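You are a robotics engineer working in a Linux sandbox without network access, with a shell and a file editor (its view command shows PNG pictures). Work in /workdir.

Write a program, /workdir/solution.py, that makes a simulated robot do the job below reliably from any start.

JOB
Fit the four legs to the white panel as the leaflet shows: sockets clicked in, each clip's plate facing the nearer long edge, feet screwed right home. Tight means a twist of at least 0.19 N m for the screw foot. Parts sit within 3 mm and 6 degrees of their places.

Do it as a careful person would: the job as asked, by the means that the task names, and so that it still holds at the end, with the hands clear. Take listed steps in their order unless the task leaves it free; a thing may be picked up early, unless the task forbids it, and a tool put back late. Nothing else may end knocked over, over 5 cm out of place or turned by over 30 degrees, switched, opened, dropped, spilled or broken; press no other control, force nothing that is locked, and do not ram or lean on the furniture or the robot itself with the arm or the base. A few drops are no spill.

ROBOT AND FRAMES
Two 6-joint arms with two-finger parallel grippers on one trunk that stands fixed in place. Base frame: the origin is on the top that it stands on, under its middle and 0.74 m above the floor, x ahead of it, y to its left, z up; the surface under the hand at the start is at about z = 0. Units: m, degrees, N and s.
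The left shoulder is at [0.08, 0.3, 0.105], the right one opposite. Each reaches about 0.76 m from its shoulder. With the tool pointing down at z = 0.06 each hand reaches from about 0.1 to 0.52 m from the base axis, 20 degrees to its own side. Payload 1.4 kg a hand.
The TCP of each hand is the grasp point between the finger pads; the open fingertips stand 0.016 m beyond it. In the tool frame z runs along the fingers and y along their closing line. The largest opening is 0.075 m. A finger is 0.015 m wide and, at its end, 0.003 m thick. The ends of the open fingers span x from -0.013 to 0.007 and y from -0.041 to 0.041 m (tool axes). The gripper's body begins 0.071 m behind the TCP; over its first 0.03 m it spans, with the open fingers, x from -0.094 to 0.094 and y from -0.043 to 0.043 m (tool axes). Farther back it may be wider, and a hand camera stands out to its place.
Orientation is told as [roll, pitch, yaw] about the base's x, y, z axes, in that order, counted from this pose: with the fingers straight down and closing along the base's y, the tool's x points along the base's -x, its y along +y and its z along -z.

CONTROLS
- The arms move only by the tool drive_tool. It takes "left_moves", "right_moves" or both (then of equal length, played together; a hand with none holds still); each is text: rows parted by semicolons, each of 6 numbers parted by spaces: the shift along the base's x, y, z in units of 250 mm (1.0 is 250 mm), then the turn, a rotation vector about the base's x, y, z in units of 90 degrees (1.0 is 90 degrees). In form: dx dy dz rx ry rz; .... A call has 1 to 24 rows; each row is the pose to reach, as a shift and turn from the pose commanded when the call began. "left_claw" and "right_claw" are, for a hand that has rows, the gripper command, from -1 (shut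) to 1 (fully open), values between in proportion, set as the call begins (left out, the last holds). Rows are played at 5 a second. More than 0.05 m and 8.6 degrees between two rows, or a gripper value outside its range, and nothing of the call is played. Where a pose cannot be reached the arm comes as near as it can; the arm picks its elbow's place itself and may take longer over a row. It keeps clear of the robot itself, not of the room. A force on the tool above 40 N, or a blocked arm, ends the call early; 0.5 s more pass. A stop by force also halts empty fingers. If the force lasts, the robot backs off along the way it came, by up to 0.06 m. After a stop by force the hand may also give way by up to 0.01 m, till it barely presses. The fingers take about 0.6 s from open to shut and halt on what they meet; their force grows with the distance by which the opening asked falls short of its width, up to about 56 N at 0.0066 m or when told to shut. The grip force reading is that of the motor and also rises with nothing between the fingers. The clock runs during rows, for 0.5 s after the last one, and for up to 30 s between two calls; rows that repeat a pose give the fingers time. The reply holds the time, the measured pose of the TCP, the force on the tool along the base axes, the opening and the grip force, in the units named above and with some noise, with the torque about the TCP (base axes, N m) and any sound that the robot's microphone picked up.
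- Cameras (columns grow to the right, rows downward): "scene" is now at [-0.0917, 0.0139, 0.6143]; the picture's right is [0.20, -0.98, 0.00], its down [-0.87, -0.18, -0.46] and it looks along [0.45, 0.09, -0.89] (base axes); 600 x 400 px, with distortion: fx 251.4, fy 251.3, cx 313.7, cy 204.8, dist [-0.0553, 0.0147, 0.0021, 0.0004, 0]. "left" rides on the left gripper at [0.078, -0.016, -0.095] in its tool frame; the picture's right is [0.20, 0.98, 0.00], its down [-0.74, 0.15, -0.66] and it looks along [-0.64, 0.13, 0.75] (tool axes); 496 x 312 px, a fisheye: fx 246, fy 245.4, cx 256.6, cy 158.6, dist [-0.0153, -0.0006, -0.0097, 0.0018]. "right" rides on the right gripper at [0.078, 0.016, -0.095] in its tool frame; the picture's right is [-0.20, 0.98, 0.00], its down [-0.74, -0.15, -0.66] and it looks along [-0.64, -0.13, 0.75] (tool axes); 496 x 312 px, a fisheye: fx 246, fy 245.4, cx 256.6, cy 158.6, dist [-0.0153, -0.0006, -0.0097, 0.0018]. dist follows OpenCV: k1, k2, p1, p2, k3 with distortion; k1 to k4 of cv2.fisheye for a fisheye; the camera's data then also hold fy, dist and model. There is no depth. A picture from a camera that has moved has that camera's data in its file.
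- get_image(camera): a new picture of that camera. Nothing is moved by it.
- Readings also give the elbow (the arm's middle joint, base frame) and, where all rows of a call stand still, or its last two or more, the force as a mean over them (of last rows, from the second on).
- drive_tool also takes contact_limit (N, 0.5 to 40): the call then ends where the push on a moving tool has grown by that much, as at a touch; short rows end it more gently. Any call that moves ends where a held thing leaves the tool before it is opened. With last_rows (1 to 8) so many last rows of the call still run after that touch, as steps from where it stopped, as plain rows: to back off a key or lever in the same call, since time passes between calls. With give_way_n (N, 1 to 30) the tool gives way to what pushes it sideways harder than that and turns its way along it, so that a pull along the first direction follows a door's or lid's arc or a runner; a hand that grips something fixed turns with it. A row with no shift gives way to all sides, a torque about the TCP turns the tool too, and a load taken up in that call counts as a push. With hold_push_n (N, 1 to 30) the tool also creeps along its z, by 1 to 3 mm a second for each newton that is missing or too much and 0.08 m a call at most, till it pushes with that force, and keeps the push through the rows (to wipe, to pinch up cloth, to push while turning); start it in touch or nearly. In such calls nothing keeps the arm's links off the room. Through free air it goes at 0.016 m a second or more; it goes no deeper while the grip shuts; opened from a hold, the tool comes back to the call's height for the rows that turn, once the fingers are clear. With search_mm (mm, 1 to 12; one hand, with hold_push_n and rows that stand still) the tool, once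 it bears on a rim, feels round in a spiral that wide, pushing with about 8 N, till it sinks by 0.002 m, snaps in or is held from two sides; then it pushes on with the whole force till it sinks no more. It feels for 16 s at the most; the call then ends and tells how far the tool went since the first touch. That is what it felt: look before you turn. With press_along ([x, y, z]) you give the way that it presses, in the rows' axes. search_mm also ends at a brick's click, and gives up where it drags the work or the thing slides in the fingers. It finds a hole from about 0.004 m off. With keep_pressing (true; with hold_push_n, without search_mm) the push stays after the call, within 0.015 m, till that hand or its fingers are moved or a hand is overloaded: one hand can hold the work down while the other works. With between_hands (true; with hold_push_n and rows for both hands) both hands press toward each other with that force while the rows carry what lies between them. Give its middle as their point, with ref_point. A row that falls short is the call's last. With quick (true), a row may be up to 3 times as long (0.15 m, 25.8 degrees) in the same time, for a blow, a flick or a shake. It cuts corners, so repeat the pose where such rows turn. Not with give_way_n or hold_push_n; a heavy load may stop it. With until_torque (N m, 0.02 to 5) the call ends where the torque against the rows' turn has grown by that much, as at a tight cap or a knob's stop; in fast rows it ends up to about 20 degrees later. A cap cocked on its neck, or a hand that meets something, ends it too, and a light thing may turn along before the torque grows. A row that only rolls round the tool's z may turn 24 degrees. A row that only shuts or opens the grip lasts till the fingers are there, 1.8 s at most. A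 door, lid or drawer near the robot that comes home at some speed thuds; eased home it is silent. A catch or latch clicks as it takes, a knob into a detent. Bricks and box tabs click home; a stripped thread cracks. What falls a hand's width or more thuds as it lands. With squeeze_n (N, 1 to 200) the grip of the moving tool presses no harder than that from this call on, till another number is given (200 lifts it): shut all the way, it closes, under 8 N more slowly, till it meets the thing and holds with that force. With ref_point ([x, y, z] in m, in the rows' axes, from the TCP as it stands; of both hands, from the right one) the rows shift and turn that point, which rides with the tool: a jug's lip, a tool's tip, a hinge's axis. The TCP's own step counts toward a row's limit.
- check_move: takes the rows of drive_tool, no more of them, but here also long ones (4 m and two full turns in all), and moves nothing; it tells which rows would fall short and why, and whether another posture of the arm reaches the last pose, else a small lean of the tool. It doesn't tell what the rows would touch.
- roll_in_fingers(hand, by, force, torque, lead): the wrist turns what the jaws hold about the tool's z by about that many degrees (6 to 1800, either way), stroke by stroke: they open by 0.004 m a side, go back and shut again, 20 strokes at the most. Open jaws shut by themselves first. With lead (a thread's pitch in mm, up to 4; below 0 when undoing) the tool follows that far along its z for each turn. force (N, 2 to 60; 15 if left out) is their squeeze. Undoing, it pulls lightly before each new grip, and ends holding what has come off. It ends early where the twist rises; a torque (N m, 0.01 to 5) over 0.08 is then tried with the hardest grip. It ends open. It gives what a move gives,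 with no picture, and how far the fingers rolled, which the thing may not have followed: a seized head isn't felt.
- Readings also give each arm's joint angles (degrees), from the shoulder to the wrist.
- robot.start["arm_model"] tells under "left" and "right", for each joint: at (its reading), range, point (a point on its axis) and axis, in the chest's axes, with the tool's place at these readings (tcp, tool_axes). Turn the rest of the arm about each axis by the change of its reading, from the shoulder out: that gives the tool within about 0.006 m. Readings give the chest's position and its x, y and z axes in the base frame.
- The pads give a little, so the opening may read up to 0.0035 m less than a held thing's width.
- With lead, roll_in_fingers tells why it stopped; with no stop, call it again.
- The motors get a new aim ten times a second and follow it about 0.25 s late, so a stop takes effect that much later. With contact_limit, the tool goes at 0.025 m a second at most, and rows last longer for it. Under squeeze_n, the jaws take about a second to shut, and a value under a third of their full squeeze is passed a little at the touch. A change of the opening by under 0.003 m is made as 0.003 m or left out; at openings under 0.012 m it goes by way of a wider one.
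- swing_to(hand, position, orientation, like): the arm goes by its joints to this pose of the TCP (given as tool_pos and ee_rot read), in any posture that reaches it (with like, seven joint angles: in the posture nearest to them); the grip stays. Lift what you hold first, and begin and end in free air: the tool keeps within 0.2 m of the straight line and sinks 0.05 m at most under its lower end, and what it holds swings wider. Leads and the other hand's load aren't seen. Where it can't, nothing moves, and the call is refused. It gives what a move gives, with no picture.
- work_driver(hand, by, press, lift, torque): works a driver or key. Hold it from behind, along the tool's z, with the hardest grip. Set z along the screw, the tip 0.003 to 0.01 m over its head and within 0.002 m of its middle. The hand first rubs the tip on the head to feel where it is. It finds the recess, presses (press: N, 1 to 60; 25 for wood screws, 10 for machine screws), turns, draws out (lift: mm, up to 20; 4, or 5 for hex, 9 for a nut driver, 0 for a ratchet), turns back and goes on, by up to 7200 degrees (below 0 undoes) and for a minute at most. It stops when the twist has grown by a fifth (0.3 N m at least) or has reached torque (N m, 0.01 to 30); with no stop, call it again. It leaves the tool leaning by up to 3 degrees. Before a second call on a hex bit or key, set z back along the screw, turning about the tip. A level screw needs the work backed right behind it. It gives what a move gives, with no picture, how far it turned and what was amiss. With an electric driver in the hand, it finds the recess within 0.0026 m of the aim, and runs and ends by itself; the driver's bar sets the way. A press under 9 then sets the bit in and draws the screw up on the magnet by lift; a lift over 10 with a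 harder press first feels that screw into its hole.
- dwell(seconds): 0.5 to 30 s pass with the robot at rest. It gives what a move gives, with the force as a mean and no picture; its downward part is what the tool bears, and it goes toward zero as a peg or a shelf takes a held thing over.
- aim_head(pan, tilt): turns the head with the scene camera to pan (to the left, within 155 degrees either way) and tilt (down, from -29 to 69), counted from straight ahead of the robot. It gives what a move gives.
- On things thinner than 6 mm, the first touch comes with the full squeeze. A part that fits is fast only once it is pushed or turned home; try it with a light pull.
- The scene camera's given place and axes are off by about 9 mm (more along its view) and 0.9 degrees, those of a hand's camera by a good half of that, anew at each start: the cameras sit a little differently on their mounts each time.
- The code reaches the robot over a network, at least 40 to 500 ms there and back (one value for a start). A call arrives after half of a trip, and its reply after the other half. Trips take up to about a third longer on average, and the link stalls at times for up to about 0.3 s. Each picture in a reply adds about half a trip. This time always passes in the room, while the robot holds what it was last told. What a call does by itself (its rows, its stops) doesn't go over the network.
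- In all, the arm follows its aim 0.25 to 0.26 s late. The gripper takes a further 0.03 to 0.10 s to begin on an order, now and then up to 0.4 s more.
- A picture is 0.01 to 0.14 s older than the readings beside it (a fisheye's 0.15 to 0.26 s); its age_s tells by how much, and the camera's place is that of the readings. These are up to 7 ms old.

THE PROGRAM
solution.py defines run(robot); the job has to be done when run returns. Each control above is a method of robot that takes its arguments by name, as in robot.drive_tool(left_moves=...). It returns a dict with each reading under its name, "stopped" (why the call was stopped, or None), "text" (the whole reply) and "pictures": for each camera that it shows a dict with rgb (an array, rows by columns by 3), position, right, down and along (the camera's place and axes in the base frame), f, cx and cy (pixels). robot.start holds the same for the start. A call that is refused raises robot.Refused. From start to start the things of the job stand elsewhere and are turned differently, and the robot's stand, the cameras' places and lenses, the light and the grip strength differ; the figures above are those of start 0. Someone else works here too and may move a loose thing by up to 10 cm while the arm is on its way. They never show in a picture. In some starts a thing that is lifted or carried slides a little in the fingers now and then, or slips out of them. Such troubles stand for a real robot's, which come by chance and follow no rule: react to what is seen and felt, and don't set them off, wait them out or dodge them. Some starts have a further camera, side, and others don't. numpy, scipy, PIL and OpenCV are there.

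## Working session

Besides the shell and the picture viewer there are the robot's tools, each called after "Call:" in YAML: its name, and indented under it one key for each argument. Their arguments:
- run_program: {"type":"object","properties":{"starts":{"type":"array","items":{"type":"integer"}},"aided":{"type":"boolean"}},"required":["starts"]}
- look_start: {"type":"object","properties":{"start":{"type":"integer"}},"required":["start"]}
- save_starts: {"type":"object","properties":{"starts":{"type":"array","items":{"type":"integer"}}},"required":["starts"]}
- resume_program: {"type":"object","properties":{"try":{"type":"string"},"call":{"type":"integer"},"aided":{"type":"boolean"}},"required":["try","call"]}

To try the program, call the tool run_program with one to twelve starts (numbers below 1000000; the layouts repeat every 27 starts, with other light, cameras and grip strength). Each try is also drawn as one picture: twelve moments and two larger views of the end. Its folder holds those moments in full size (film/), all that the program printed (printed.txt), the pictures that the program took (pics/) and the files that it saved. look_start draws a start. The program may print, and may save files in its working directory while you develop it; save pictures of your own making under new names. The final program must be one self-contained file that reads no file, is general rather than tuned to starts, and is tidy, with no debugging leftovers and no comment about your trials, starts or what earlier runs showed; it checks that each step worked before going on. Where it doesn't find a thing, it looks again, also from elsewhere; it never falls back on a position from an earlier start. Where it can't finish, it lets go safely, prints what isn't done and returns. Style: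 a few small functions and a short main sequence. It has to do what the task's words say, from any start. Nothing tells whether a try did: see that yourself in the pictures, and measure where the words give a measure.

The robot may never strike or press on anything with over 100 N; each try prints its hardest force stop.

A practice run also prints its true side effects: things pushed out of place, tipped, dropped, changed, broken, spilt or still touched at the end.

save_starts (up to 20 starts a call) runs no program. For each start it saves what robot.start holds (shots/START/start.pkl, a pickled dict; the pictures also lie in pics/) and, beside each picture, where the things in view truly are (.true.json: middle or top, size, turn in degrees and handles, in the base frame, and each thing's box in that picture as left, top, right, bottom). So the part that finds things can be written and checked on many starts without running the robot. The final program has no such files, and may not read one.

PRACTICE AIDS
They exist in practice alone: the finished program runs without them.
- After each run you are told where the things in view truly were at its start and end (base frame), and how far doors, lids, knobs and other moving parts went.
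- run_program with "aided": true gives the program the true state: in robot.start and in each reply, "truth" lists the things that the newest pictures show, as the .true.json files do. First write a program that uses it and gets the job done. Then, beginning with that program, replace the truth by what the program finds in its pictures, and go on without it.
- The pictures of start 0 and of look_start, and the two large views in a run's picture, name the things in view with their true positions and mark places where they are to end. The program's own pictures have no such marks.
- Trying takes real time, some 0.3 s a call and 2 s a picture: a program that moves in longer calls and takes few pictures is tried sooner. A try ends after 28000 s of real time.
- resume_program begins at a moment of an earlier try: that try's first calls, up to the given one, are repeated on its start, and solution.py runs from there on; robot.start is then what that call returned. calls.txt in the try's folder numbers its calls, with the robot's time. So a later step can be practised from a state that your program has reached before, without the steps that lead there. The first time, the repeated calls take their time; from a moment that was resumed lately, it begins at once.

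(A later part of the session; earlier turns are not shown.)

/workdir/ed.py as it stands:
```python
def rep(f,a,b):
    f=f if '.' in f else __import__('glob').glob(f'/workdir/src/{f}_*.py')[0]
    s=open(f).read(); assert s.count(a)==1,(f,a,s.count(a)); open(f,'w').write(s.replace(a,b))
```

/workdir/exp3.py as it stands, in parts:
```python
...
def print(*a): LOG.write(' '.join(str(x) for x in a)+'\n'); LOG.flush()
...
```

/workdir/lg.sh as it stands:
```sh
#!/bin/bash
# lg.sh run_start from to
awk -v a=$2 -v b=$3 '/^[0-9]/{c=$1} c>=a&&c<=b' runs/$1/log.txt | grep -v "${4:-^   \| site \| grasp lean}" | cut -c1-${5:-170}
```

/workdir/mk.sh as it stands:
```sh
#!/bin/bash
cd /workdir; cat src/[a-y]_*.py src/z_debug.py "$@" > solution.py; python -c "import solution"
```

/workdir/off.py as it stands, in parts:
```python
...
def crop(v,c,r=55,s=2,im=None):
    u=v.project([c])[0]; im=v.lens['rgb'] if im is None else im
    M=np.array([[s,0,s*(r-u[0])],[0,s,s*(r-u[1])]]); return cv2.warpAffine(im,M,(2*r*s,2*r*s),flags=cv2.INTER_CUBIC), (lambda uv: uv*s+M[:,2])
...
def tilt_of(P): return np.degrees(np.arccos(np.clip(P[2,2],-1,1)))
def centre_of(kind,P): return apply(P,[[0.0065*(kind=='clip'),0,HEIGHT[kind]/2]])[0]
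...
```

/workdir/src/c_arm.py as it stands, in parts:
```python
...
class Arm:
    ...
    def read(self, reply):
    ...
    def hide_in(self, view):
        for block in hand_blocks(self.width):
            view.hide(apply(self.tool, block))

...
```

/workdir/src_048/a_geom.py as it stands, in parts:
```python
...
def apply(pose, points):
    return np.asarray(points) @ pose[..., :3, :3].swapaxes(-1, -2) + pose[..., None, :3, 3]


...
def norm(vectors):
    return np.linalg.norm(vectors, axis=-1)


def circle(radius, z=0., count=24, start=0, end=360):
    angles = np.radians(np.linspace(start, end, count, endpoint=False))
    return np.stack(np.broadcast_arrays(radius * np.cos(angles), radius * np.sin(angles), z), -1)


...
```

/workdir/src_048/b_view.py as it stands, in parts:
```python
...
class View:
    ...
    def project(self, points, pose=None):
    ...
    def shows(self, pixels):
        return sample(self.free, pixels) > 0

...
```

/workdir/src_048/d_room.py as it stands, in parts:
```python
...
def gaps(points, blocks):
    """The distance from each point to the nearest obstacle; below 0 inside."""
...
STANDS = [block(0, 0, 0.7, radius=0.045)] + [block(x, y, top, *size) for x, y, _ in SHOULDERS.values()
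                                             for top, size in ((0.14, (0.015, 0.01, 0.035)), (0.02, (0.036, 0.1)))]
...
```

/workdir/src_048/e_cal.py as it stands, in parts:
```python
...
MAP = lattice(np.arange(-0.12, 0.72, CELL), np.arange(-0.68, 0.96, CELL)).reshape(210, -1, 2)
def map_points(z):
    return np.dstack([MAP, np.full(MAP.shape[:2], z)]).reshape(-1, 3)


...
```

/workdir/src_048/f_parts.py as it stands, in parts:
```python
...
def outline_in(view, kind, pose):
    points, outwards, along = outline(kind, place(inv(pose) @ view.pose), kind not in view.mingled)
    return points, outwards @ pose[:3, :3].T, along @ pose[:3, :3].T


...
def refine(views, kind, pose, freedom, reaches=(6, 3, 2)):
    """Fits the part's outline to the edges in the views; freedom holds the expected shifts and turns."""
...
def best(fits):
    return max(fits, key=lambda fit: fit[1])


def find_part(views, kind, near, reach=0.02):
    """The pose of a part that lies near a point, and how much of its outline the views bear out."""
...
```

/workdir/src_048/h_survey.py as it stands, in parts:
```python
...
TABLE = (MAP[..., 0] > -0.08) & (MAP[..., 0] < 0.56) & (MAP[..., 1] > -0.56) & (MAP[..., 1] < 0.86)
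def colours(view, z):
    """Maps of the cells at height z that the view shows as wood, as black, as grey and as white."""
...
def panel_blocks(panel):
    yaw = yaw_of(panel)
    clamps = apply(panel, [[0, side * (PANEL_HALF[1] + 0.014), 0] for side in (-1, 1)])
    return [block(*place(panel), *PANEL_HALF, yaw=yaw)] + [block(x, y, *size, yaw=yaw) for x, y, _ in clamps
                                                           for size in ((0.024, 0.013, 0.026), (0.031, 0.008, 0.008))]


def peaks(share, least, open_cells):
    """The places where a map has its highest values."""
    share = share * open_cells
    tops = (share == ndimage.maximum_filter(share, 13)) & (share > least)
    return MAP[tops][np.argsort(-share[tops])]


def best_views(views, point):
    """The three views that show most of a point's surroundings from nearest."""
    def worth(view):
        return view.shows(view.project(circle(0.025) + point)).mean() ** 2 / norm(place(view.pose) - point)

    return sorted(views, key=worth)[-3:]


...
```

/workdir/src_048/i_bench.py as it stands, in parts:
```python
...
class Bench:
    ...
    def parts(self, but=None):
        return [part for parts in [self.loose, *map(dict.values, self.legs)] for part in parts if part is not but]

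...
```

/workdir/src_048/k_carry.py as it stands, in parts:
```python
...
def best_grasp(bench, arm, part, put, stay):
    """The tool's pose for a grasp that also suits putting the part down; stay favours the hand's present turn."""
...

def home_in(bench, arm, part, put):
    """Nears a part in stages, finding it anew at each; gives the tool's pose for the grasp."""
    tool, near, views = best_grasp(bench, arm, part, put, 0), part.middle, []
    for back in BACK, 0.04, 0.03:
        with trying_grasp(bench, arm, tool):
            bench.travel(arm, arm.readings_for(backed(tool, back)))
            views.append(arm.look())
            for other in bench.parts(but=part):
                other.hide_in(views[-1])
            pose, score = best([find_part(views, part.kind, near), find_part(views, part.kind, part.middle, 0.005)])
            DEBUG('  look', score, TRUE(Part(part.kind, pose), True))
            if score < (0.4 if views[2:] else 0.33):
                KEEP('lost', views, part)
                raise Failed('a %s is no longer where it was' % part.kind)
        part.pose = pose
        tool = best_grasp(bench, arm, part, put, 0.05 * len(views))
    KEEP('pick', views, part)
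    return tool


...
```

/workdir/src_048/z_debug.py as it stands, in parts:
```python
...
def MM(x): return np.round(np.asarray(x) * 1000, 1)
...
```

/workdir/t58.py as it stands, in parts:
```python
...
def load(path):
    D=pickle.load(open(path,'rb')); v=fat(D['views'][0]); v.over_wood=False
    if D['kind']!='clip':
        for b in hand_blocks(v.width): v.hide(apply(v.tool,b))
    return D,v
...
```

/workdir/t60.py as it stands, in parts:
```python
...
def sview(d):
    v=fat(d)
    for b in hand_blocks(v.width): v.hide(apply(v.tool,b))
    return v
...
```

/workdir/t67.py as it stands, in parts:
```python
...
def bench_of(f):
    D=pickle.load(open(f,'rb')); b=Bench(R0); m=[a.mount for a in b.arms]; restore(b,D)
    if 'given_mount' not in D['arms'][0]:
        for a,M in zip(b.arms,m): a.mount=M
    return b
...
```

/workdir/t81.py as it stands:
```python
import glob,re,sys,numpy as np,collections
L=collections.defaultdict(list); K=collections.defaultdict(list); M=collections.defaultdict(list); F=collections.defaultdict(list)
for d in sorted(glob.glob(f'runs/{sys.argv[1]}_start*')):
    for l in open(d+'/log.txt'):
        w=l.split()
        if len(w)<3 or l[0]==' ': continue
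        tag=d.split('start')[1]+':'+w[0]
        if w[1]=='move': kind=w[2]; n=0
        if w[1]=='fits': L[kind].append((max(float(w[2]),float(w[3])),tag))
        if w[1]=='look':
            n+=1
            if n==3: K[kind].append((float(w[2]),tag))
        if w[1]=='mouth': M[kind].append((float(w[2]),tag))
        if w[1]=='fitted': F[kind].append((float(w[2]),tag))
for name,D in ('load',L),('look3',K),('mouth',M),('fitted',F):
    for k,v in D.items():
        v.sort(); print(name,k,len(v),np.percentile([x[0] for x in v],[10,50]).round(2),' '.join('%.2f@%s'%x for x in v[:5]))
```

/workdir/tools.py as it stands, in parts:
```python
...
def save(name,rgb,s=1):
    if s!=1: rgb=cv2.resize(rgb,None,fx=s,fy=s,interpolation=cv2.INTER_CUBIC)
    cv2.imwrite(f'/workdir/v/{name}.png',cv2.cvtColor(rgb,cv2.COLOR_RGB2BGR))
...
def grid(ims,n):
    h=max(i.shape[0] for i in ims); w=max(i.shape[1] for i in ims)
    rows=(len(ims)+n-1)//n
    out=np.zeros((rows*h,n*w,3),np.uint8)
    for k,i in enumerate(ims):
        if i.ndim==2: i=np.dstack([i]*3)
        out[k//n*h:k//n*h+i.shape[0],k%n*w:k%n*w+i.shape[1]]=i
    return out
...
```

View /workdir/v/a.png

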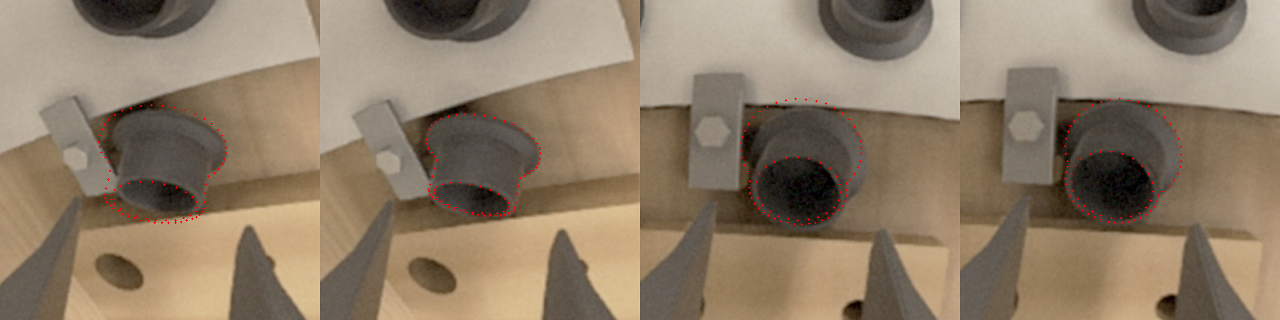

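```bash
cd /workdir && cat t65.py; cat > t92.py <<'EOF'
from t60 import *
import glob
for f in sorted(glob.glob('runs/048_start324/survey_*.pkl')):
    D=pickle.load(open(f,'rb')); V=[sview(d) for d in D['views']]; c=np.array([0.302,0.331,0.022])
    fixed=panel_blocks(D['panel'])
    open_cells = TABLE & (gaps(map_points(0.01), fixed + STANDS).reshape(TABLE.shape) > 0.008)
    wood, black, grey, white = sum(colours(view, 0.035) for view in V)
    share=cv2.GaussianBlur(black / (black + 2 * wood + white + 0.5), (0, 0), 2)
    P=peaks(share,0.2,open_cells); p=P[norm(P-c[:2]).argmin()]; m=np.r_[p,0.028]
    pose,s=find_part(best_views(V,m),'socket',m,0.012); pose2,s2=find_part(best_views(V,m),'foot',m-[0,0,.008],0.012)
    print(f[-8:],p,share.ravel()[norm(MAP-p).argmin()].round(2),round(s,2),MM(centre_of('socket',pose)-c),tilt_of(pose).round(),round(s2,2))
EOF
python t92.py
```

```text
from t60 import *
import glob, sys, time
from multiprocessing import Pool
def one(f):
    D=pickle.load(open(f,'rb')); V=[sview(d) for d in D['views']]
    for v in V: v.mingled=()
    fixed=D['fixed'] if D['calls']>200 else panel_blocks(D['panel'])+find_leaflet(V,D['panel'])
    wanted=[k for k in KINDS for leg in D['legs'] if k not in leg]
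    log=[]; S.DEBUG=lambda *a,**k: log.append(a)
    t0=time.time(); parts=loose_parts(V,fixed,wanted); dt=time.time()-t0
    scores=[a[2] for a in log if a[0]=='site']; out=[]
    T=[t for t in D['truth'] if t['name'] in KIND]
    pn=D['panel']; 
    C=np.array([centre_of(p.kind,p.pose) for p in parts]); N=np.array([min((t['centre'] for t in T),key=lambda x:norm(c-x)) for c in C])
    A=np.c_[C[:,:2]-[.3,.1],np.ones(len(C))]; W=np.linalg.solve(A.T@A+np.diag([.01,.01,0]),A.T@(N-C)) if len(C)>5 else np.zeros((3,3))
    for p,s,c in zip(parts,scores,C+A@W):
        t=min((t for t in T if KIND[t['name']]==p.kind),key=lambda t:norm(c-t['centre']))
        if norm(c-t['centre'])>0.009 or abs(tilt_of(p.pose)-t['tilt'])>12 or t['tilt']>45: out.append('%s %.2f at %s off %s tilt %d/%d'%(p.kind,s,c.round(3),MM(c-t['centre']).round(),tilt_of(p.pose),t['tilt']))
    return '%s %ds n %d/%d min %.2f lead %.2f %s'%(f[5:-4],dt,len(parts),len(wanted),min(scores+[1]),min([1]+[a[2]-max([0]+[v for k,v in a[3].items() if k!=a[1]]) for a in log if a[0]=='site']),out)
if __name__=='__main__':
    fs=sorted(glob.glob(sys.argv[1]))
    for r in Pool(2).imap(one,fs): print(r,flush=True)
_158.pkl [0.304 0.324] 0.82 0.41 [-0.2  0.6  0.1] 29.0 0.36
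_416.pkl [0.304 0.324] 0.91 0.41 [ 0.6  1.3 -0.2] 27.0 0.4
_513.pkl [0.304 0.324] 0.92 0.4 [1.2 1.2 1.1] 28.0 0.38
_609.pkl [0.304 0.324] 0.83 0.43 [ 0.4  0.3 -0.1] 30.0 0.32
_709.pkl [0.3   0.324] 0.93 0.4 [ 0.1  1.6 -0.1] 28.0 0.36
_805.pkl [0.304 0.324] 0.84 0.39 [ 0.2  1.1 -0.4] 28.0 0.35
```

```bash
cd /workdir && python - <<'EOF'
from ed import rep
rep('h', "for kind, pose, score in fits if score > 0.4]", "for kind, pose, score in fits if score > LEAST_SCORE]")
rep('f', "MOUTH = {", "LEAST_SCORE = 0.32  # the share of a part's outline that has to show; in deep shadow little more does\nMOUTH = {")
rep('k', """            pose, score = best([find_part(views, part.kind, near), find_part(views, part.kind, part.middle, 0.005)])
""", """            pose, score = best([find_part(views, part.kind, near), find_part(views, part.kind, part.middle, 0.005),
                                refine(views, part.kind, part.pose, [0.002] * 3 + LOOSE_TURNS[part.kind], (3, 2))])
""")
rep('k', "if score < (0.4 if views[2:] else 0.33):", "if score < LEAST_SCORE:")
rep('f', """    upright = {'socket': [8, 8, 0], 'tube': [1, 1, 0], 'clip': [3, 3, 8], 'foot': [3, 3, 0]}[kind]
    return best(refine(views, kind, pose, [0.005] * 3 + (upright if pose[2, 2] > 0.99 else [8, 8, 0]), (5, 4, 3, 2))
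                for _, pose in guesses[:3])
""", """    return best(refine(views, kind, pose, [0.005] * 3 + loose_turns(kind, pose), (5, 4, 3, 2)) for _, pose in guesses[:3])
""")
rep('f', """def find_part(""", """def loose_turns(kind, pose):
    \"\"\"How far a loose part may be turned from a guess.\"\"\"
    return [8, 8, 0] if kind == 'socket' or pose[2, 2] < 0.99 else {'tube': [1, 1, 0], 'clip': [3, 3, 8], 'foot': [3, 3, 0]}[kind]


def find_part(""")
rep('k', "LOOSE_TURNS[part.kind]", "loose_turns(part.kind, part.pose)")
EOF
./mk.sh; time python t65.py 'runs/048*/survey_*.pkl' 2>&1 | cut -c1-230 | awk '{ if ($0 !~ /\[\]$/ || 1) print }' | grep -v "start34[478]/survey_1[0-9][0-9][0-9]"
```

```text
048_start324/survey_158 21s n 16/16 min 0.41 lead -0.01 []
048_start324/survey_416 19s n 13/13 min 0.41 lead 0.01 []
048_start324/survey_513 20s n 13/13 min 0.40 lead 0.02 []
048_start324/survey_609 18s n 13/13 min 0.43 lead 0.03 []
048_start324/survey_709 18s n 13/13 min 0.40 lead 0.04 []
048_start324/survey_805 20s n 13/13 min 0.39 lead 0.05 []
048_start325/survey_157 22s n 16/16 min 0.64 lead -0.02 []
048_start328/survey_154 22s n 16/16 min 0.57 lead 0.11 ['tube 0.60 at [0.47  0.582 0.042] off [ 9.  1. -6.] tilt 0/0']
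048_start328/survey_1544 12s n 1/1 min 0.59 lead 0.22 ['foot 0.59 at [0.338 0.033 0.023] off [17.  4.  4.] tilt 5/0']
048_start336/survey_154 26s n 16/16 min 0.55 lead 0.02 []
multiprocessing.pool.RemoteTraceback: 
"""
Traceback (most recent call last):
  File "/workdir/t65.py", line 15, in one
    A=np.c_[C[:,:2]-[.3,.1],np.ones(len(C))]; W=np.linalg.solve(A.T@A+np.diag([.01,.01,0]),A.T@(N-C)) if len(C)>5 else np.zeros((3,3))
            ~^^^^^^
IndexError: too many indices for array: array is 1-dimensional, but 2 were indexed
"""

The above exception was the direct cause of the following exception:

Traceback (most recent call last):
  File "/workdir/t65.py", line 22, in <module>
    for r in Pool(2).imap(one,fs): print(r,flush=True)
             ~~~~~~~~~~~~^^^^^^^^
IndexError: too many indices for array: array is 1-dimensional, but 2 were indexed
real	1m53.008s
user	3m42.057s
sys	0m1.980s
```

```bash
cd /workdir && ./lg.sh 048_start328 1430 1600 "push\|fits\|site" 170 | head -24; echo; ./lg.sh 048_start345 750 880 "push\|fits\|site" 170 | grep -v "^   foot" | head -24; echo; ./lg.sh 048_start348 1295 1420 "push\|fits\|site" 170 | head -20
```

```text
1435 CHECKPOINT
1435 move foot leg None risk 7.888 left [0.3374 0.0329 0.0226] [ 0.13 -0.06  0.  ]
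1436   grasp lean 10 risk 3.537 [-46.  24.  92.  55.   5.  26.]
1439   look 0.4832 [0.331 0.042 0.031] tilt 7 | ok off [10 13 12] tilt 0 yaw 96
1439   grasp lean 10 risk 2.34 [-45.  31.  80.  69.   6.  27.]
1442   look 0.4159 [0.33  0.041 0.034] tilt 9 | ok off [ 9 12 16] tilt 0 yaw 96
1442   grasp lean 10 risk 3.002 [-44.  33.  76.  73.   8.  28.]
1445   look 0.4354 [0.33  0.041 0.034] tilt 8 | ok off [ 9 12 15] tilt 0 yaw 96
1445   grasp lean 10 risk 2.505 [-44.  33.  77.  72.   8.  28.]
1454   shut [-0.2  0.1 -0.8] [-0.4 -0.1 -0.8] 0
1454 FAILED the fingers missed a foot
1544 survey
   foot [0.338 0.033 0.023] tilt 6 | ok off [17  4  4] tilt 0 yaw 96
1545 CHECKPOINT
1545 move foot leg 3 risk 7.933 left [0.3381 0.0328 0.0233] direct
1547   grasp lean 25 risk 7.933 [-48.  24.  93.  65. -21. -97.]
1550   look 0.5749 [0.337 0.033 0.021] tilt 2 | ok off [16  4  2] tilt 0 yaw 96
1550   grasp lean 45 risk 10.71 [-58.  19. 105.  48. -41. -71.]
1553   look 0.5667 [0.338 0.033 0.02 ] tilt 3 | ok off [16  4  1] tilt 0 yaw 96
1553   grasp lean 45 risk 10.34 [-57.  19. 106.  47. -40. -71.]
1556   look 0.5365 [0.339 0.033 0.019] tilt 2 | ok off [18  4  0] tilt 0 yaw 96
1556   grasp lean 45 risk 10.58 [-57.  19. 106.  46. -41. -71.]
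1568   shut [-0.7 -0.  -0.4] [-0.6 -0.1 -0.3] 48.8
1573   load [-0.2  0.5  1. ] [ 0.  -0.9 -0. ] 48.8 [0.338 0.035 0.066] tilt 1 | ok off [18  5  0] tilt 0 yaw 96

757   fitted 0.6985 [0.7 3.  0.1] [ 0.6 -0.4  0. ] [0.235 0.301 0.071] tilt 1 | ok off [20  0  0] tilt 0 yaw 20
758 CHECKPOINT
758 move clip leg 2 risk 1.998 left [ 0.264  -0.1256  0.0376] direct
759   grasp lean 25 risk 1.998 [-61.  31.  84.  44.   9.   4.]
762   look 0.3032 [ 0.286 -0.156  0.035] tilt 4 yaw -62.5 | ok off [ 4 19  0] tilt 0 yaw 118
762 FAILED a clip is no longer where it was
855 survey
   clip [ 0.222 -0.197  0.035] tilt 1 yaw 179.1 | ok off [13 -2  0] tilt 0 yaw -180
   clip [ 0.307 -0.275  0.035] tilt 1 yaw -24.0 | ok off [16 -8  0] tilt 0 yaw -24
   clip [ 0.298 -0.181  0.035] tilt 1 yaw 116.9 | ok off [16 -6  0] tilt 0 yaw 118
   clip [ 0.226 -0.048  0.034] tilt 2 yaw 179.2 | ok off [17 -3 -1] tilt 0 yaw -180
856 CHECKPOINT
856 move clip leg 2 risk 2.534 left [ 0.2329 -0.0482  0.0342] direct
858   grasp lean 20 risk 2.534 [-66.  21.  97.  54. -19. -54.]
861   look 0.8783 [ 0.227 -0.048  0.035] tilt 1 yaw 179.8 | ok off [18 -3  0] tilt 0 yaw -180
861   grasp lean 20 risk 2.588 [-66.  21.  96.  55. -18. -54.]
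864   look 0.8747 [ 0.227 -0.048  0.035] tilt 1 yaw 179.6 | ok off [18 -3  0] tilt 0 yaw -180
864   grasp lean 20 risk 2.549 [-66.  21.  97.  55. -18. -54.]
867   look 0.8617 [ 0.227 -0.048  0.035] tilt 1 yaw 179.6 | ok off [18 -3  0] tilt 0 yaw -180
867   grasp lean 20 risk 2.596 [-66.  21.  96.  55. -18. -54.]
872   shut [-0.2  0.8 -0.4] [-0.1  0.6 -2. ] 39.6
877   load [ 0.4  0.6 -0.2] [-0.8  1.3 -1.2] 39.6 [ 0.227 -0.046  0.08 ] tilt 0 yaw -178.9 | ok off [18 -2  0] tilt 0 yaw -178
877   carry risk 1.645 [-52.  -8. 100.  77. -16. -46.]
880   load [ 0.  -0.1 -0.1] [-0.2 -0.2  0. ] 39.6 [0.229 0.094 0.163] tilt 0 yaw -174.0 | ok off [19 -2 -1] tilt 1 yaw -174

1299 CHECKPOINT
1299 move foot leg 0 risk 0.4293 right [ 0.4036 -0.3878  0.0257] direct
1301   grasp lean 25 risk 0.4293 [-12.  10. 111.  35.   3.  -6.]
1304   look 0.2141 [ 0.397 -0.412  0.032] tilt 62 | ok off [-47  43  13] tilt 58 yaw -8
1304 FAILED a foot is no longer where it was
1399 survey
   foot [ 0.418 -0.068  0.021] tilt 1 | ok off [-9  0  2] tilt 0 yaw 48
   foot [ 0.434 -0.458  0.022] tilt 58 | ok off [-10  -3   3] tilt 58 yaw -8
1400 CHECKPOINT
1400 move foot leg 0 risk 1.383 right [ 0.418  -0.0679  0.0206] direct
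1401   grasp lean 25 risk 1.383 [ 29.  31.  82.  57. -23. -72.]
1404   look 0.7242 [ 0.418 -0.068  0.021] tilt 1 | ok off [-9  0  2] tilt 0 yaw 48
1404   grasp lean 25 risk 1.415 [ 29.  32.  81.  57. -23. -72.]
1407   look 0.7477 [ 0.418 -0.068  0.022] tilt 1 | ok off [-9  0  3] tilt 0 yaw 48
1407   grasp lean 25 risk 1.389 [ 29.  32.  81.  57. -23. -72.]
1410   look 0.7494 [ 0.418 -0.068  0.021] tilt 1 | ok off [-9  0  2] tilt 0 yaw 48
1410   grasp lean 25 risk 1.418 [ 29.  31.  81.  57. -23. -72.]
1415   shut [0.5 0.8 0.4] [-0.1  0.5 -0.4] 49.6
1420   load [-0.7 -0.6  1.1] [ 0.3 -0.6 -0.1] 49.6 [ 0.418 -0.067  0.068] tilt 1 | ok off [-9  1  2] tilt 0 yaw 48
1420   carry risk 0.3122 [42. 31. 48. 74.  1.  3.]
```

```bash
cd /workdir && python - <<'EOF'
from ed import rep
rep('h', "if score > LEAST_SCORE]", "if score > LEAST_SCORE[kind]]")
rep('f', "LEAST_SCORE = 0.32  # the share of a part's outline that has to show; in deep shadow little more does\n", "LEAST_SCORE = {'socket': 0.32, 'tube': 0.32, 'clip': 0.4, 'foot': 0.32}  # the share of its outline that has to show\n")
rep('k', "if score < LEAST_SCORE:", "if score < LEAST_SCORE[part.kind]:")
EOF
./mk.sh; cat t82.py; python t81.py 048 | cut -c1-170
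```

```text
from t67 import *
import time,re
def one(f):
    D=pickle.load(open(f,'rb')); d=f.rsplit('/',1)[0]; V=[sview(x) for x in D['views']]
    st=max((int(re.findall(r'state_(\d+)',s)[0]),s) for s in glob.glob(d+'/state_*.pkl') if int(re.findall(r'state_(\d+)',s)[0])<D['call'])[1]
    b=bench_of(st); c=centre_of(D['kind'],D['pose']); part=min([p for p in b.loose if p.kind==D['kind']],key=lambda p:norm(p.middle-c))
    if norm(part.middle-c)>0.04: return None
    for v in V:
        for o in b.parts(but=part): o.hide_in(v)
    t=time.time(); P,s=find_part(V,D['kind'],part.middle)
    return f[5:],D['kind'],s,norm(centre_of(D['kind'],P)-c)*1000,norm(turn_between(P,D['pose'])) if D['kind']=='clip' else np.degrees(np.arccos(min(1,P[:3,2]@D['pose'][:3,2]))),time.time()-t
if __name__=='__main__':
    R=[r for r in Pool(2).map(one,sorted(glob.glob(f'runs/{sys.argv[1]}_start*/shot_*_pick.pkl'))) if r]
    print(len(R),np.mean([r[5] for r in R]))
    for r in R:
        if r[3]>1.2 or r[4]>4 or r[2]<0.5: print(r[0],r[1],np.round(r[2:],2))
load socket 98 [0.58 0.64] 0.52@344:331 0.52@328:180 0.53@343:332 0.53@336:475 0.54@336:400
load tube 90 [0.63 0.68] 0.55@347:384 0.58@339:494 0.59@349:389 0.62@347:553 0.62@336:578
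load clip 123 [0.5  0.59] 0.43@343:759 0.44@346:711 0.45@344:906 0.45@349:844 0.46@344:951
load foot 92 [0.56 0.63] 0.41@345:1630 0.51@345:1855 0.54@349:1764 0.54@325:1741 0.54@328:1075
look3 socket 49 [0.62 0.73] 0.33@324:428 0.36@324:322 0.41@346:273 0.60@328:334 0.62@343:312
look3 tube 44 [0.66 0.83] 0.57@343:365 0.60@339:483 0.63@328:390 0.65@347:373 0.65@344:371
look3 clip 56 [0.8  0.88] 0.63@343:745 0.68@339:698 0.76@336:988 0.79@336:1085 0.80@325:799
look3 foot 47 [0.57 0.83] 0.44@328:1445 0.50@343:1407 0.52@346:1295 0.54@328:1556 0.55@345:1614
mouth socket 51 [0.41 0.61] 0.28@339:347 0.37@325:340 0.37@347:338 0.38@339:296 0.41@328:353
mouth tube 46 [0.38 0.61] 0.00@325:590 0.00@325:634 0.00@346:550 0.08@325:548 0.36@328:459
mouth clip 55 [0.58 0.61] 0.56@347:874 0.57@339:602 0.57@348:603 0.57@328:677 0.57@343:639
mouth foot 39 [0.38 0.54] 0.13@348:1102 0.16@346:869 0.18@343:924 0.34@336:1157 0.39@348:1423
fitted socket 47 [0.76 0.77] 0.74@348:212 0.75@346:262 0.75@324:208 0.76@346:308 0.76@336:501
fitted tube 44 [0.56 0.63] 0.51@349:573 0.52@348:573 0.54@328:542 0.54@347:530 0.56@349:470
fitted foot 39 [0.58 0.75] 0.45@346:1335 0.52@346:1624 0.55@328:1600 0.58@336:1794 0.58@345:1655
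```

```bash
cd /workdir && python - <<'EOF'
s=open('t82.py').read()
s=s.replace("t=time.time(); P,s=find_part(V,D['kind'],part.middle)","""t=time.time(); near=part.middle; lo=1
    for n in range(1,len(V)+1):
        part.pose,s=best([find_part(V[:n],part.kind,near),find_part(V[:n],part.kind,part.middle,0.005),refine(V[:n],part.kind,part.pose,[0.002]*3+loose_turns(part.kind,part.pose),(3,2))]); lo=min(lo,s)
    P=part.pose; s=lo""").replace("shot_*_pick.pkl'))","shot_*_pick.pkl'))[::int(sys.argv[2])]+sorted(glob.glob(f'runs/{sys.argv[1]}_start*/shot_*_lost.pkl'))+['runs/048_start328/shot_1445_pick.pkl','runs/048_start346/shot_273_pick.pkl']")
open('t82.py','w').write(s)
EOF
time python t82.py 048 2
```

```text
98 0.6579788071768624
048_start328/shot_1445_pick.pkl foot [0.42 0.21 0.18 0.76]
048_start324/shot_322_lost.pkl socket [0.39 1.87 3.99 0.71]
048_start324/shot_428_lost.pkl socket [0.33 1.27 0.18 0.72]
048_start324/shot_618_lost.pkl socket [ 0.36  5.85 10.46  0.35]
048_start345/shot_762_lost.pkl clip [  0.3   43.95 177.58   0.16]
048_start348/shot_1304_lost.pkl foot [ 0.21 26.05 56.82  0.12]
048_start328/shot_1445_pick.pkl foot [0.42 0.21 0.18 0.73]
048_start346/shot_273_pick.pkl socket [0.54 3.87 0.99 0.71]
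real	0m34.477s
user	1m6.180s
sys	0m0.275s
```

```bash
cd /workdir && cat > t93.py <<'EOF'
from t67 import *
import re
ims=[]
def draw(v,P,kind,r=100,z=2):
    im,f=crop(v,centre_of(kind,P),r,z); im=gam(im,0.6); px=v.project(apply(P,outline_in(v,kind,P)[0]))
    for q,ok in zip(f(px),v.shows(px)): cv2.circle(im,tuple(np.int32(q.round())),1*int(ok),(255,0,0),-1)
    return im
for f in 'runs/048_start328/shot_1445_pick.pkl','runs/048_start324/shot_428_lost.pkl':
    D=pickle.load(open(f,'rb')); d=f.rsplit('/',1)[0]; V=[sview(x) for x in D['views']]
    st=max((int(re.findall(r'state_(\d+)',s)[0]),s) for s in glob.glob(d+'/state_*.pkl') if int(re.findall(r'state_(\d+)',s)[0])<D['call'])[1]
    b=bench_of(st); c=centre_of(D['kind'],D['pose']); part=min([p for p in b.loose if p.kind==D['kind']],key=lambda p:norm(p.middle-c))
    for v in V:
        for o in b.parts(but=part): o.hide_in(v)
    for n in 1,2,3:
        print([(round(s,2),MM(centre_of(part.kind,P)-part.middle).round().tolist()) for P,s in [find_part(V[:n],part.kind,part.middle)]+[refine(V[:n],part.kind,part.pose,[fr]*3+loose_turns(part.kind,part.pose),rs) for fr,rs in((.002,(3,2)),(.002,(5,3,2)),(.003,(7,5,3,2)))]])
    ims+=[draw(V[0],part.pose,part.kind),draw(V[2],part.pose,part.kind),draw(V[2],D['pose'],part.kind)]
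tools.save('a',tools.grid(ims,3),0.8)
EOF
python t93.py
```

```text
[(np.float64(0.48), [-6.0, 9.0, 9.0]), (np.float64(0.52), [1.0, 0.0, -2.0]), (np.float64(0.5), [1.0, 1.0, -2.0]), (np.float64(0.5), [1.0, 0.0, -2.0])]
[(np.float64(0.41), [-6.0, 7.0, 9.0]), (np.float64(0.39), [-1.0, -0.0, -0.0]), (np.float64(0.43), [-2.0, 1.0, 0.0]), (np.float64(0.44), [-2.0, 1.0, -0.0])]
[(np.float64(0.42), [-7.0, 8.0, 11.0]), (np.float64(0.39), [-2.0, 0.0, 1.0]), (np.float64(0.4), [-2.0, 1.0, 1.0]), (np.float64(0.41), [-2.0, 1.0, 1.0])]
[(np.float64(0.28), [-4.0, -3.0, 9.0]), (np.float64(0.31), [-2.0, -1.0, 2.0]), (np.float64(0.3), [-2.0, -0.0, 2.0]), (np.float64(0.33), [-3.0, -3.0, 7.0])]
[(np.float64(0.3), [-4.0, -3.0, 9.0]), (np.float64(0.32), [-2.0, -1.0, 3.0]), (np.float64(0.32), [-2.0, -2.0, 4.0]), (np.float64(0.32), [-4.0, -4.0, 9.0])]
[(np.float64(0.31), [-5.0, -6.0, 12.0]), (np.float64(0.33), [-2.0, -2.0, 3.0]), (np.float64(0.32), [-2.0, -1.0, 2.0]), (np.float64(0.31), [-4.0, -5.0, 9.0])]
```

View /workdir/v/a.png

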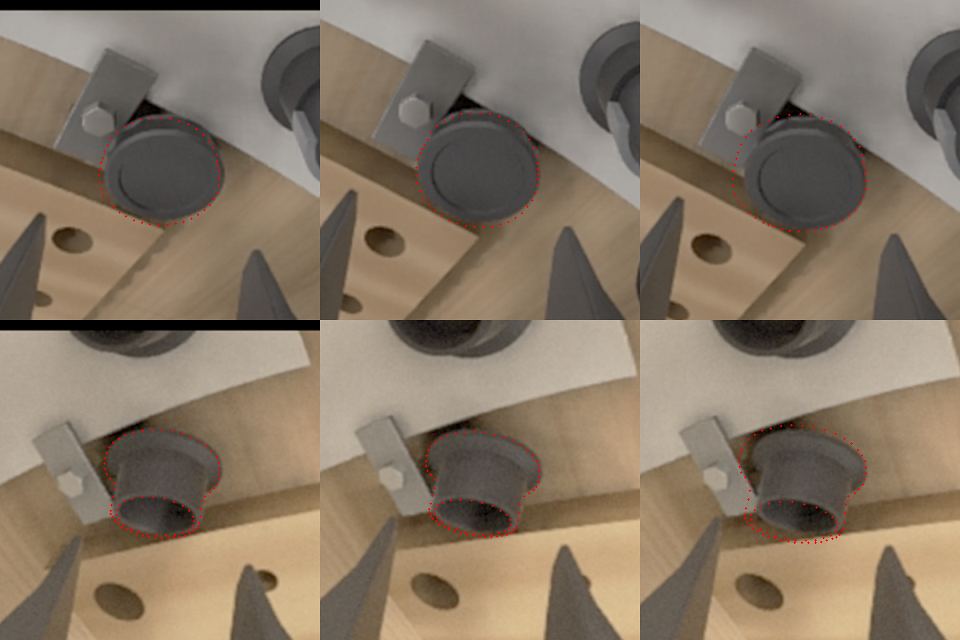

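```bash
cd /workdir && python - <<'EOF'
from ed import rep
rep('k', """            pose, score = best([find_part(views, part.kind, near), find_part(views, part.kind, part.middle, 0.005),
                                refine(views, part.kind, part.pose, [0.002] * 3 + loose_turns(part.kind, part.pose), (3, 2))])
""", """            pose, score = find_again(views, surveyed, part.middle)
""")
rep('k', "tool, near, views = best_grasp(bench, arm, part, put, 0), part.middle, []", "tool, surveyed, views = best_grasp(bench, arm, part, put, 0), copy.copy(part), []")
rep('k', """def home_in(""", """def find_again(views, part, last_seen):
    \"\"\"A part's pose and score in close views. It is taken to lie as surveyed unless they clearly show otherwise.\"\"\"
    pose, score = refine(views, part.kind, part.pose, [0.002] * 3 + loose_turns(part.kind, part.pose), (3, 2))
    return best([(pose, score + 0.07), find_part(views, part.kind, part.middle), find_part(views, part.kind, last_seen, 0.005)])


def home_in(""")
s=open('t82.py').read()
import re
s=s.replace("near=part.middle; lo=1","sv=copy.copy(part); lo=1")
s=re.sub(r"part.pose,s=best\(.*\); lo=", "part.pose,s=find_again(V[:n],sv,part.middle); lo=", s)
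open('t82.py','w').write(s)
EOF
./mk.sh; time python t82.py 048 1
```

```text
182 0.6620668801632557
048_start328/shot_1445_pick.pkl foot [ 0.46 13.73  8.94  0.74]
048_start336/shot_676_pick.pkl tube [0.82 1.37 0.35 0.18]
048_start343/shot_1407_pick.pkl foot [0.53 2.87 0.39 0.76]
048_start346/shot_273_pick.pkl socket [0.64 4.41 0.96 0.73]
048_start349/shot_1200_pick.pkl foot [0.72 2.48 3.71 0.78]
048_start324/shot_322_lost.pkl socket [0.47 1.74 4.01 0.71]
048_start324/shot_428_lost.pkl socket [ 0.38 14.05  2.11  0.72]
048_start324/shot_618_lost.pkl socket [0.46 4.14 9.93 0.35]
048_start345/shot_762_lost.pkl clip [  0.3   43.95 177.58   0.17]
048_start348/shot_1304_lost.pkl foot [ 0.21 26.05 56.82  0.14]
048_start328/shot_1445_pick.pkl foot [ 0.46 13.73  8.94  0.78]
048_start346/shot_273_pick.pkl socket [0.64 4.41 0.96 0.71]
real	1m5.495s
user	2m3.244s
sys	0m0.515s
```

```bash
cd /workdir && grep -l "slipped\|thud\|left the tool\|leaves" runs/*/log.txt | tr '\n' ' '; echo; grep -h "slipped\|thud\|left the tool\|leaves" runs/*/log.txt | cut -c1-170 | head -20; cat sm.sh; ./sm.sh 048 | cut -c1-220 | head -60
```

```text
runs/044_start302/log.txt runs/048_start347/log.txt 
426 !! drive_tool stopped in row 1 (left hand): the held thing left the tool; the commanded pose is now the measured one
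429 FAILED a tube slipped from the fingers
1256 !! drive_tool  heard: thud
#!/bin/bash
# compact summary of a run
for d in runs/$1_start*; do echo "== ${d#*start}: $(awk '/ move /{printf "%s%s%s", (n?":"n" ":" "), substr($3,1,1), ($5=="None"?">":$5); n=0} / hop /{n++} /screw risk/{printf "%s S", (n?":"n:""); n=0} /FAILED/{$2=""; printf " [%s]", $0} /!!/&&!/heard/{printf " !%s", $1} /!!.*pop/{printf " POP%s", $1} /!!.*thud/{printf " THUD%s", $1} /!!.*crack/{printf " CRACK%s", $1}' $d/log.txt | cut -c1-900)"; done
== 324:  s3:1 s2:1 s1:1 s0 [322  a socket is no longer where it was] s0 [428  a socket is no longer where it was] [514  no socket can be got to its place] s0 [618  a socket is no longer where it was] [710  no socket can 
== 325:  s2:1 s1:1 s0:1 s3:1 t1:1 t0:1 t2:1 t3:10 c1:2 c2:1 c> c0:1 c> c3:2 f0:1 S f2:1 S f1:1 S f> f3:1 S
== 328:  s2:1 s1:1 s0:2 s3:1 t1:1 t0:1 t2:1 t3:1 c1:1 c0:1 c2:1 c> c3:1 f2:1 S f1:1 S f0:1 S f> [1454  the fingers missed a foot] f3:1 S
== 336:  s3:1 s2:1 s1:1 s0 !340 !357 !416:9 t1:1 t2:1 t0:2 t3:1 c3:1 c1:15 c2:1 c> c0:1 f1:1 S f0:1 S f2:1 S f> f3:1 S [1959  a foot does not come tight] S
== 339:  s2:1 s1:1 s0:1 s3:1 t1:1 t0:1 t2:1 t3:1 c2:1 c1:1 c0:3 c> c3:1 f2:1 S f0:1 S f1:1 S f> f3:2 S
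== 343:  s3:1 s2:1 s1:1 s0:1 t1:1 t0:1 t2:1 t3:1 c3:1 c1:1 c2:1 c0:12 f1:1 S f2:1 S f0:1 S f> f3:1 S
== 344:  s3:1 s2:1 s1:1 s0:1 t2:1 t1:1 t0:1 t3:1 c3:1 c2:3 c> c1:1 c> c0:9 f2:1 S f0:1 S [1391  the fingers missed a foot] !1398 [1399  the left arm was stopped on its way] S [1495  the fingers missed a foot] S [1599  th
== 345:  s2:1 s1:1 s3:1 s0 !352:11 t1:1 t0:1 t2:1 t3:2 c2 [762  a clip is no longer where it was] c2:4 c3:1 c0:1 c> c1:1 f2:1 S f1:1 S f0:1 S f> f3:1 S
== 346:  s3:1 s2:1 s1:1 s0:1 t1:1 t0:1 t2:1 t3:1 c3:1 c2:1 c1:1 c> c0:1 f1:1 S f0:1 S f2:1 S f> f3:1 S
== 347:  s3:1 s2:1 s1:1 s0:1 t2:1 t1:2 t0:1 t3:1 c3:1 c2:6 c1:1 c> c0:2 f2:1 S f0:1 S THUD1256 [1260  the fingers missed a foot] !1267 [1268  the left arm was stopped on its way] S [1365  the fingers missed a foot] S [14
== 348:  s3:1 s1:1 s2:1 s0:1 t1:1 t2:1 t3:1 t0:1 c2:2 c3:4 c0:1 c> c1:1 f2:1 S f1:1 S f0 [1304  a foot is no longer where it was] f0:1 S !1539 [1540  the hand was stopped while it turned a foot] S !1634 [1635  the hand w
== 349:  s3:1 s2:1 s1:1 s0:1 t2:1 t1:1 t0:1 t3:1 c3:1 c2:14 c0:2 c> c1:1 f1:1 S f2:1 S f0:1 S !1573 [1574  the hand was stopped while it turned a foot] S f> f3:1 S
```

```bash
cd /workdir && ./lg.sh 044_start302 395 620 "push\|fits\|site\|^   clip\|^   foot" 170 | head -40; echo; ./lg.sh 048_start336 745 905 "push\|fits\|site" 150 | head -48
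```

```text
398   seated [-0.5  0.2  0.8] [-0.8  1.   5.3]
407   fitted 0.6615 [ 3.2 -0.3  0.3] [-0.5 -1.6  0. ] [0.355 0.203 0.071] tilt 2 | ok off [0 3 0] tilt 0 yaw -56
408 CHECKPOINT
408 move tube leg 2 risk 0.1334 left [0.0541 0.5373 0.0462] direct
409   grasp lean 20 risk 0.1334 [ 90. -17. 126.  49.  -1.   3.]
412   look 0.8113 [0.053 0.538 0.048] tilt 1 | ok off [-7  1  0] tilt 0 yaw 78
412   grasp lean 20 risk 0.154 [ 91. -17. 126.  49.  -1.   3.]
415   look 0.8286 [0.052 0.538 0.048] tilt 1 | ok off [-8  1  0] tilt 0 yaw 78
415   grasp lean 20 risk 0.1671 [ 91. -17. 126.  49.  -1.   3.]
418   look 0.8068 [0.052 0.538 0.048] tilt 1 | ok off [-8  1  0] tilt 0 yaw 78
418   grasp lean 20 risk 0.1571 [ 91. -17. 126.  49.  -1.   3.]
423   shut [-0.5  0.7 -0.5] [-0.3  0.8 -1.4] 30.1
426 !! drive_tool stopped in row 1 (left hand): the held thing left the tool; the commanded pose is now the measured one
429 FAILED a tube slipped from the fingers
520 survey
   tube [0.063 0.539 0.046] tilt 0 | ok off [-6  0 -2] tilt 0 yaw 75
   tube [-0.022  0.362  0.044] tilt 0 | ok off [-4 -3 -4] tilt 0 yaw 134
   tube [0.353 0.619 0.046] tilt 1 | ok off [-9  6 -2] tilt 0 yaw 151
521 CHECKPOINT
521 move tube leg 2 risk 0.1319 left [0.0629 0.5395 0.0455] direct
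523   grasp lean 20 risk 0.1319 [ 88. -16. 126.  49.  -1.   0.]
526   look 0.7916 [0.061 0.541 0.047] tilt 0 | ok off [-8  2 -1] tilt 0 yaw 75
526   grasp lean 20 risk 0.1758 [ 89. -16. 126.  49.  -1.   1.]
529   look 0.7927 [0.061 0.541 0.048] tilt 1 | ok off [-8  2  0] tilt 0 yaw 75
529   grasp lean 20 risk 0.2062 [ 88. -17. 126.  49.  -2.   1.]
532   look 0.7918 [0.061 0.54  0.048] tilt 1 | ok off [-8  1  0] tilt 0 yaw 75
532   grasp lean 20 risk 0.1997 [ 88. -17. 126.  49.  -2.   1.]
538   shut [ 0.6  0.1 -0.5] [ 0.4  0.4 -0.9] 29.9
543   load [ 0.   0.1 -1.5] [ 0.1 -0.6 -0. ] 29.9 [0.062 0.539 0.094] tilt 1 | ok off [-7  0  2] tilt 0 yaw 75
543   carry risk 0.06489 [-63.   7.  86.  66.   0.   3.]
546   load [ 0.6 -0.3 -0.9] [ 0.  0. -0.] 29.9 [0.218 0.003 0.129] tilt 0 | ok off [1 2 1] tilt 1 yaw -79
546   under [0.216 0.    0.025] tilt 0 | ok off [ 1  0 -1] tilt 0 yaw -99
546   mouth 0.5676 [ 0.7 -0.9 -0.5]
559    hop [ 0.6 -0.9] True [  0.6  -0.8 -10.4] [ 0.6 -0.8  0.3]
563   seated [-0.2  0.5  1.4] [ 1.5 -0.5  4.2]
572   fitted 0.6823 [ 0.4 -0.8 -1.1] [ 0.2  0.3 -0. ] [ 0.216 -0.     0.069] tilt 0 | ok off [ 1  0 -2] tilt 0 yaw -79
573 CHECKPOINT
573 move tube leg 0 risk 0.2271 left [0.353  0.6194 0.0463] direct
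574   grasp lean 25 risk 0.2271 [46. 22. 87. 45. -3. -1.]
577   look 0.7704 [0.356 0.617 0.047] tilt 1 | ok off [-6  4 -1] tilt 0 yaw 151

753    hop [0.9 1.2] True [  0.6   1.  -11.4] [ 0.8 -0.1  0. ]
763   seated [-0.2  0.1  0.8] [-1.6 -0.1  6.8]
773 CHECKPOINT
773 move clip leg 1 risk 2.909 left [ 0.3636 -0.089   0.0356] direct
774   grasp lean 20 risk 2.909 [-53.  47.  54.  69. -16. -61.]
777   look 0.8695 [ 0.369 -0.084  0.033] tilt 1 yaw 8.7 | ok off [ 4  0 -2] tilt 0 yaw 9
777   grasp lean 20 risk 3.452 [-53.  48.  53.  71. -16. -62.]
780   look 0.8341 [ 0.369 -0.085  0.033] tilt 1 yaw 8.4 | ok off [ 4 -1 -2] tilt 0 yaw 9
780   grasp lean 20 risk 3.656 [-53.  48.  53.  71. -16. -62.]
783   look 0.8295 [ 0.368 -0.085  0.033] tilt 1 yaw 8.7 | ok off [ 3 -1 -2] tilt 0 yaw 9
783   grasp lean 20 risk 3.89 [-53.  48.  52.  72. -16. -62.]
795   shut [-0.1 -0.6 -3.8] [-0.7  1.3 -2.8] 40.2
800   load [-1.3  0.4 -0.7] [-0.1 -0.3 -0.1] 40.2 [ 0.369 -0.084  0.078] tilt 1 yaw 8.8 | ok off [ 4 -1 -2] tilt 0 yaw 8
800   carry risk 1.808 [ 8. 10. 83. 69.  1.  0.]
803   load [ 1.1 -0.1  0.6] [ 1.6 -0.7  3.5] 40 [0.417 0.346 0.159] tilt 0 yaw 3.1 | ok off [ 8 -3  1] tilt 0 yaw 3
803   under [0.414 0.348 0.07 ] tilt 0 | ok off [ 9 -3  0] tilt 0 yaw -36
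803   mouth 0.5812 [ 1.2  1.2 -0. ]
813    hop [1.2 1.2] False [1.1 1.3 0.3] [0.9 0.9 5.1]
821    hop [1.8 0.9] False [2.2 1.3 0.5] [1.  0.1 6.9]
829    hop [0.6 0.6] False [0.4 0.7 0.1] [1.1 0.2 5.6]
837    hop [0.9 2.4] False [2.  2.6 0.2] [0.2 0.3 4.2]
844   load [-0.  -0.2  0.1] [0.4 0.1 1. ] 40 [0.419 0.347 0.16 ] tilt 0 yaw 5.5 | ok off [ 8 -2  0] tilt 0 yaw 6
844   under [0.413 0.349 0.071] tilt 1 | ok off [ 8 -1  0] tilt 0 yaw -37
844   mouth 0.5996 [0.6 1.5 0.7]
855    hop [0.  2.1] False [ 1.8  0.8 -0.1] [ 0.1 -0.1  8.1]
863    hop [0.  1.8] False [ 2.   1.2 -0.1] [ 0.  -1.4  6.9]
871    hop [0.  2.1] False [0.8 3.2 0.2] [-0.3  0.4  9.1]
879    hop [-0.6  1.2] False [ 1.6  1.2 -0.1] [1.9 0.3 3.7]
886   load [-0.3  0.3  0.4] [-0.5 -0.4  0.5] 40 [0.419 0.349 0.161] tilt 1 yaw 6.3 | ok off [ 9 -2  0] tilt 0 yaw 7
886   under [0.413 0.349 0.071] tilt 1 | ok off [ 8 -1  0] tilt 0 yaw -33
886   mouth 0.5913 [0.2 1.4 0.4]
897    hop [-0.6  1.2] False [ 1.9  0.9 -0.8] [1.1 0.2 6.8]
905    hop [-0.6  1.5] False [ 1.7  1.7 -0.7] [ 1.1 -0.2  8.9]
```

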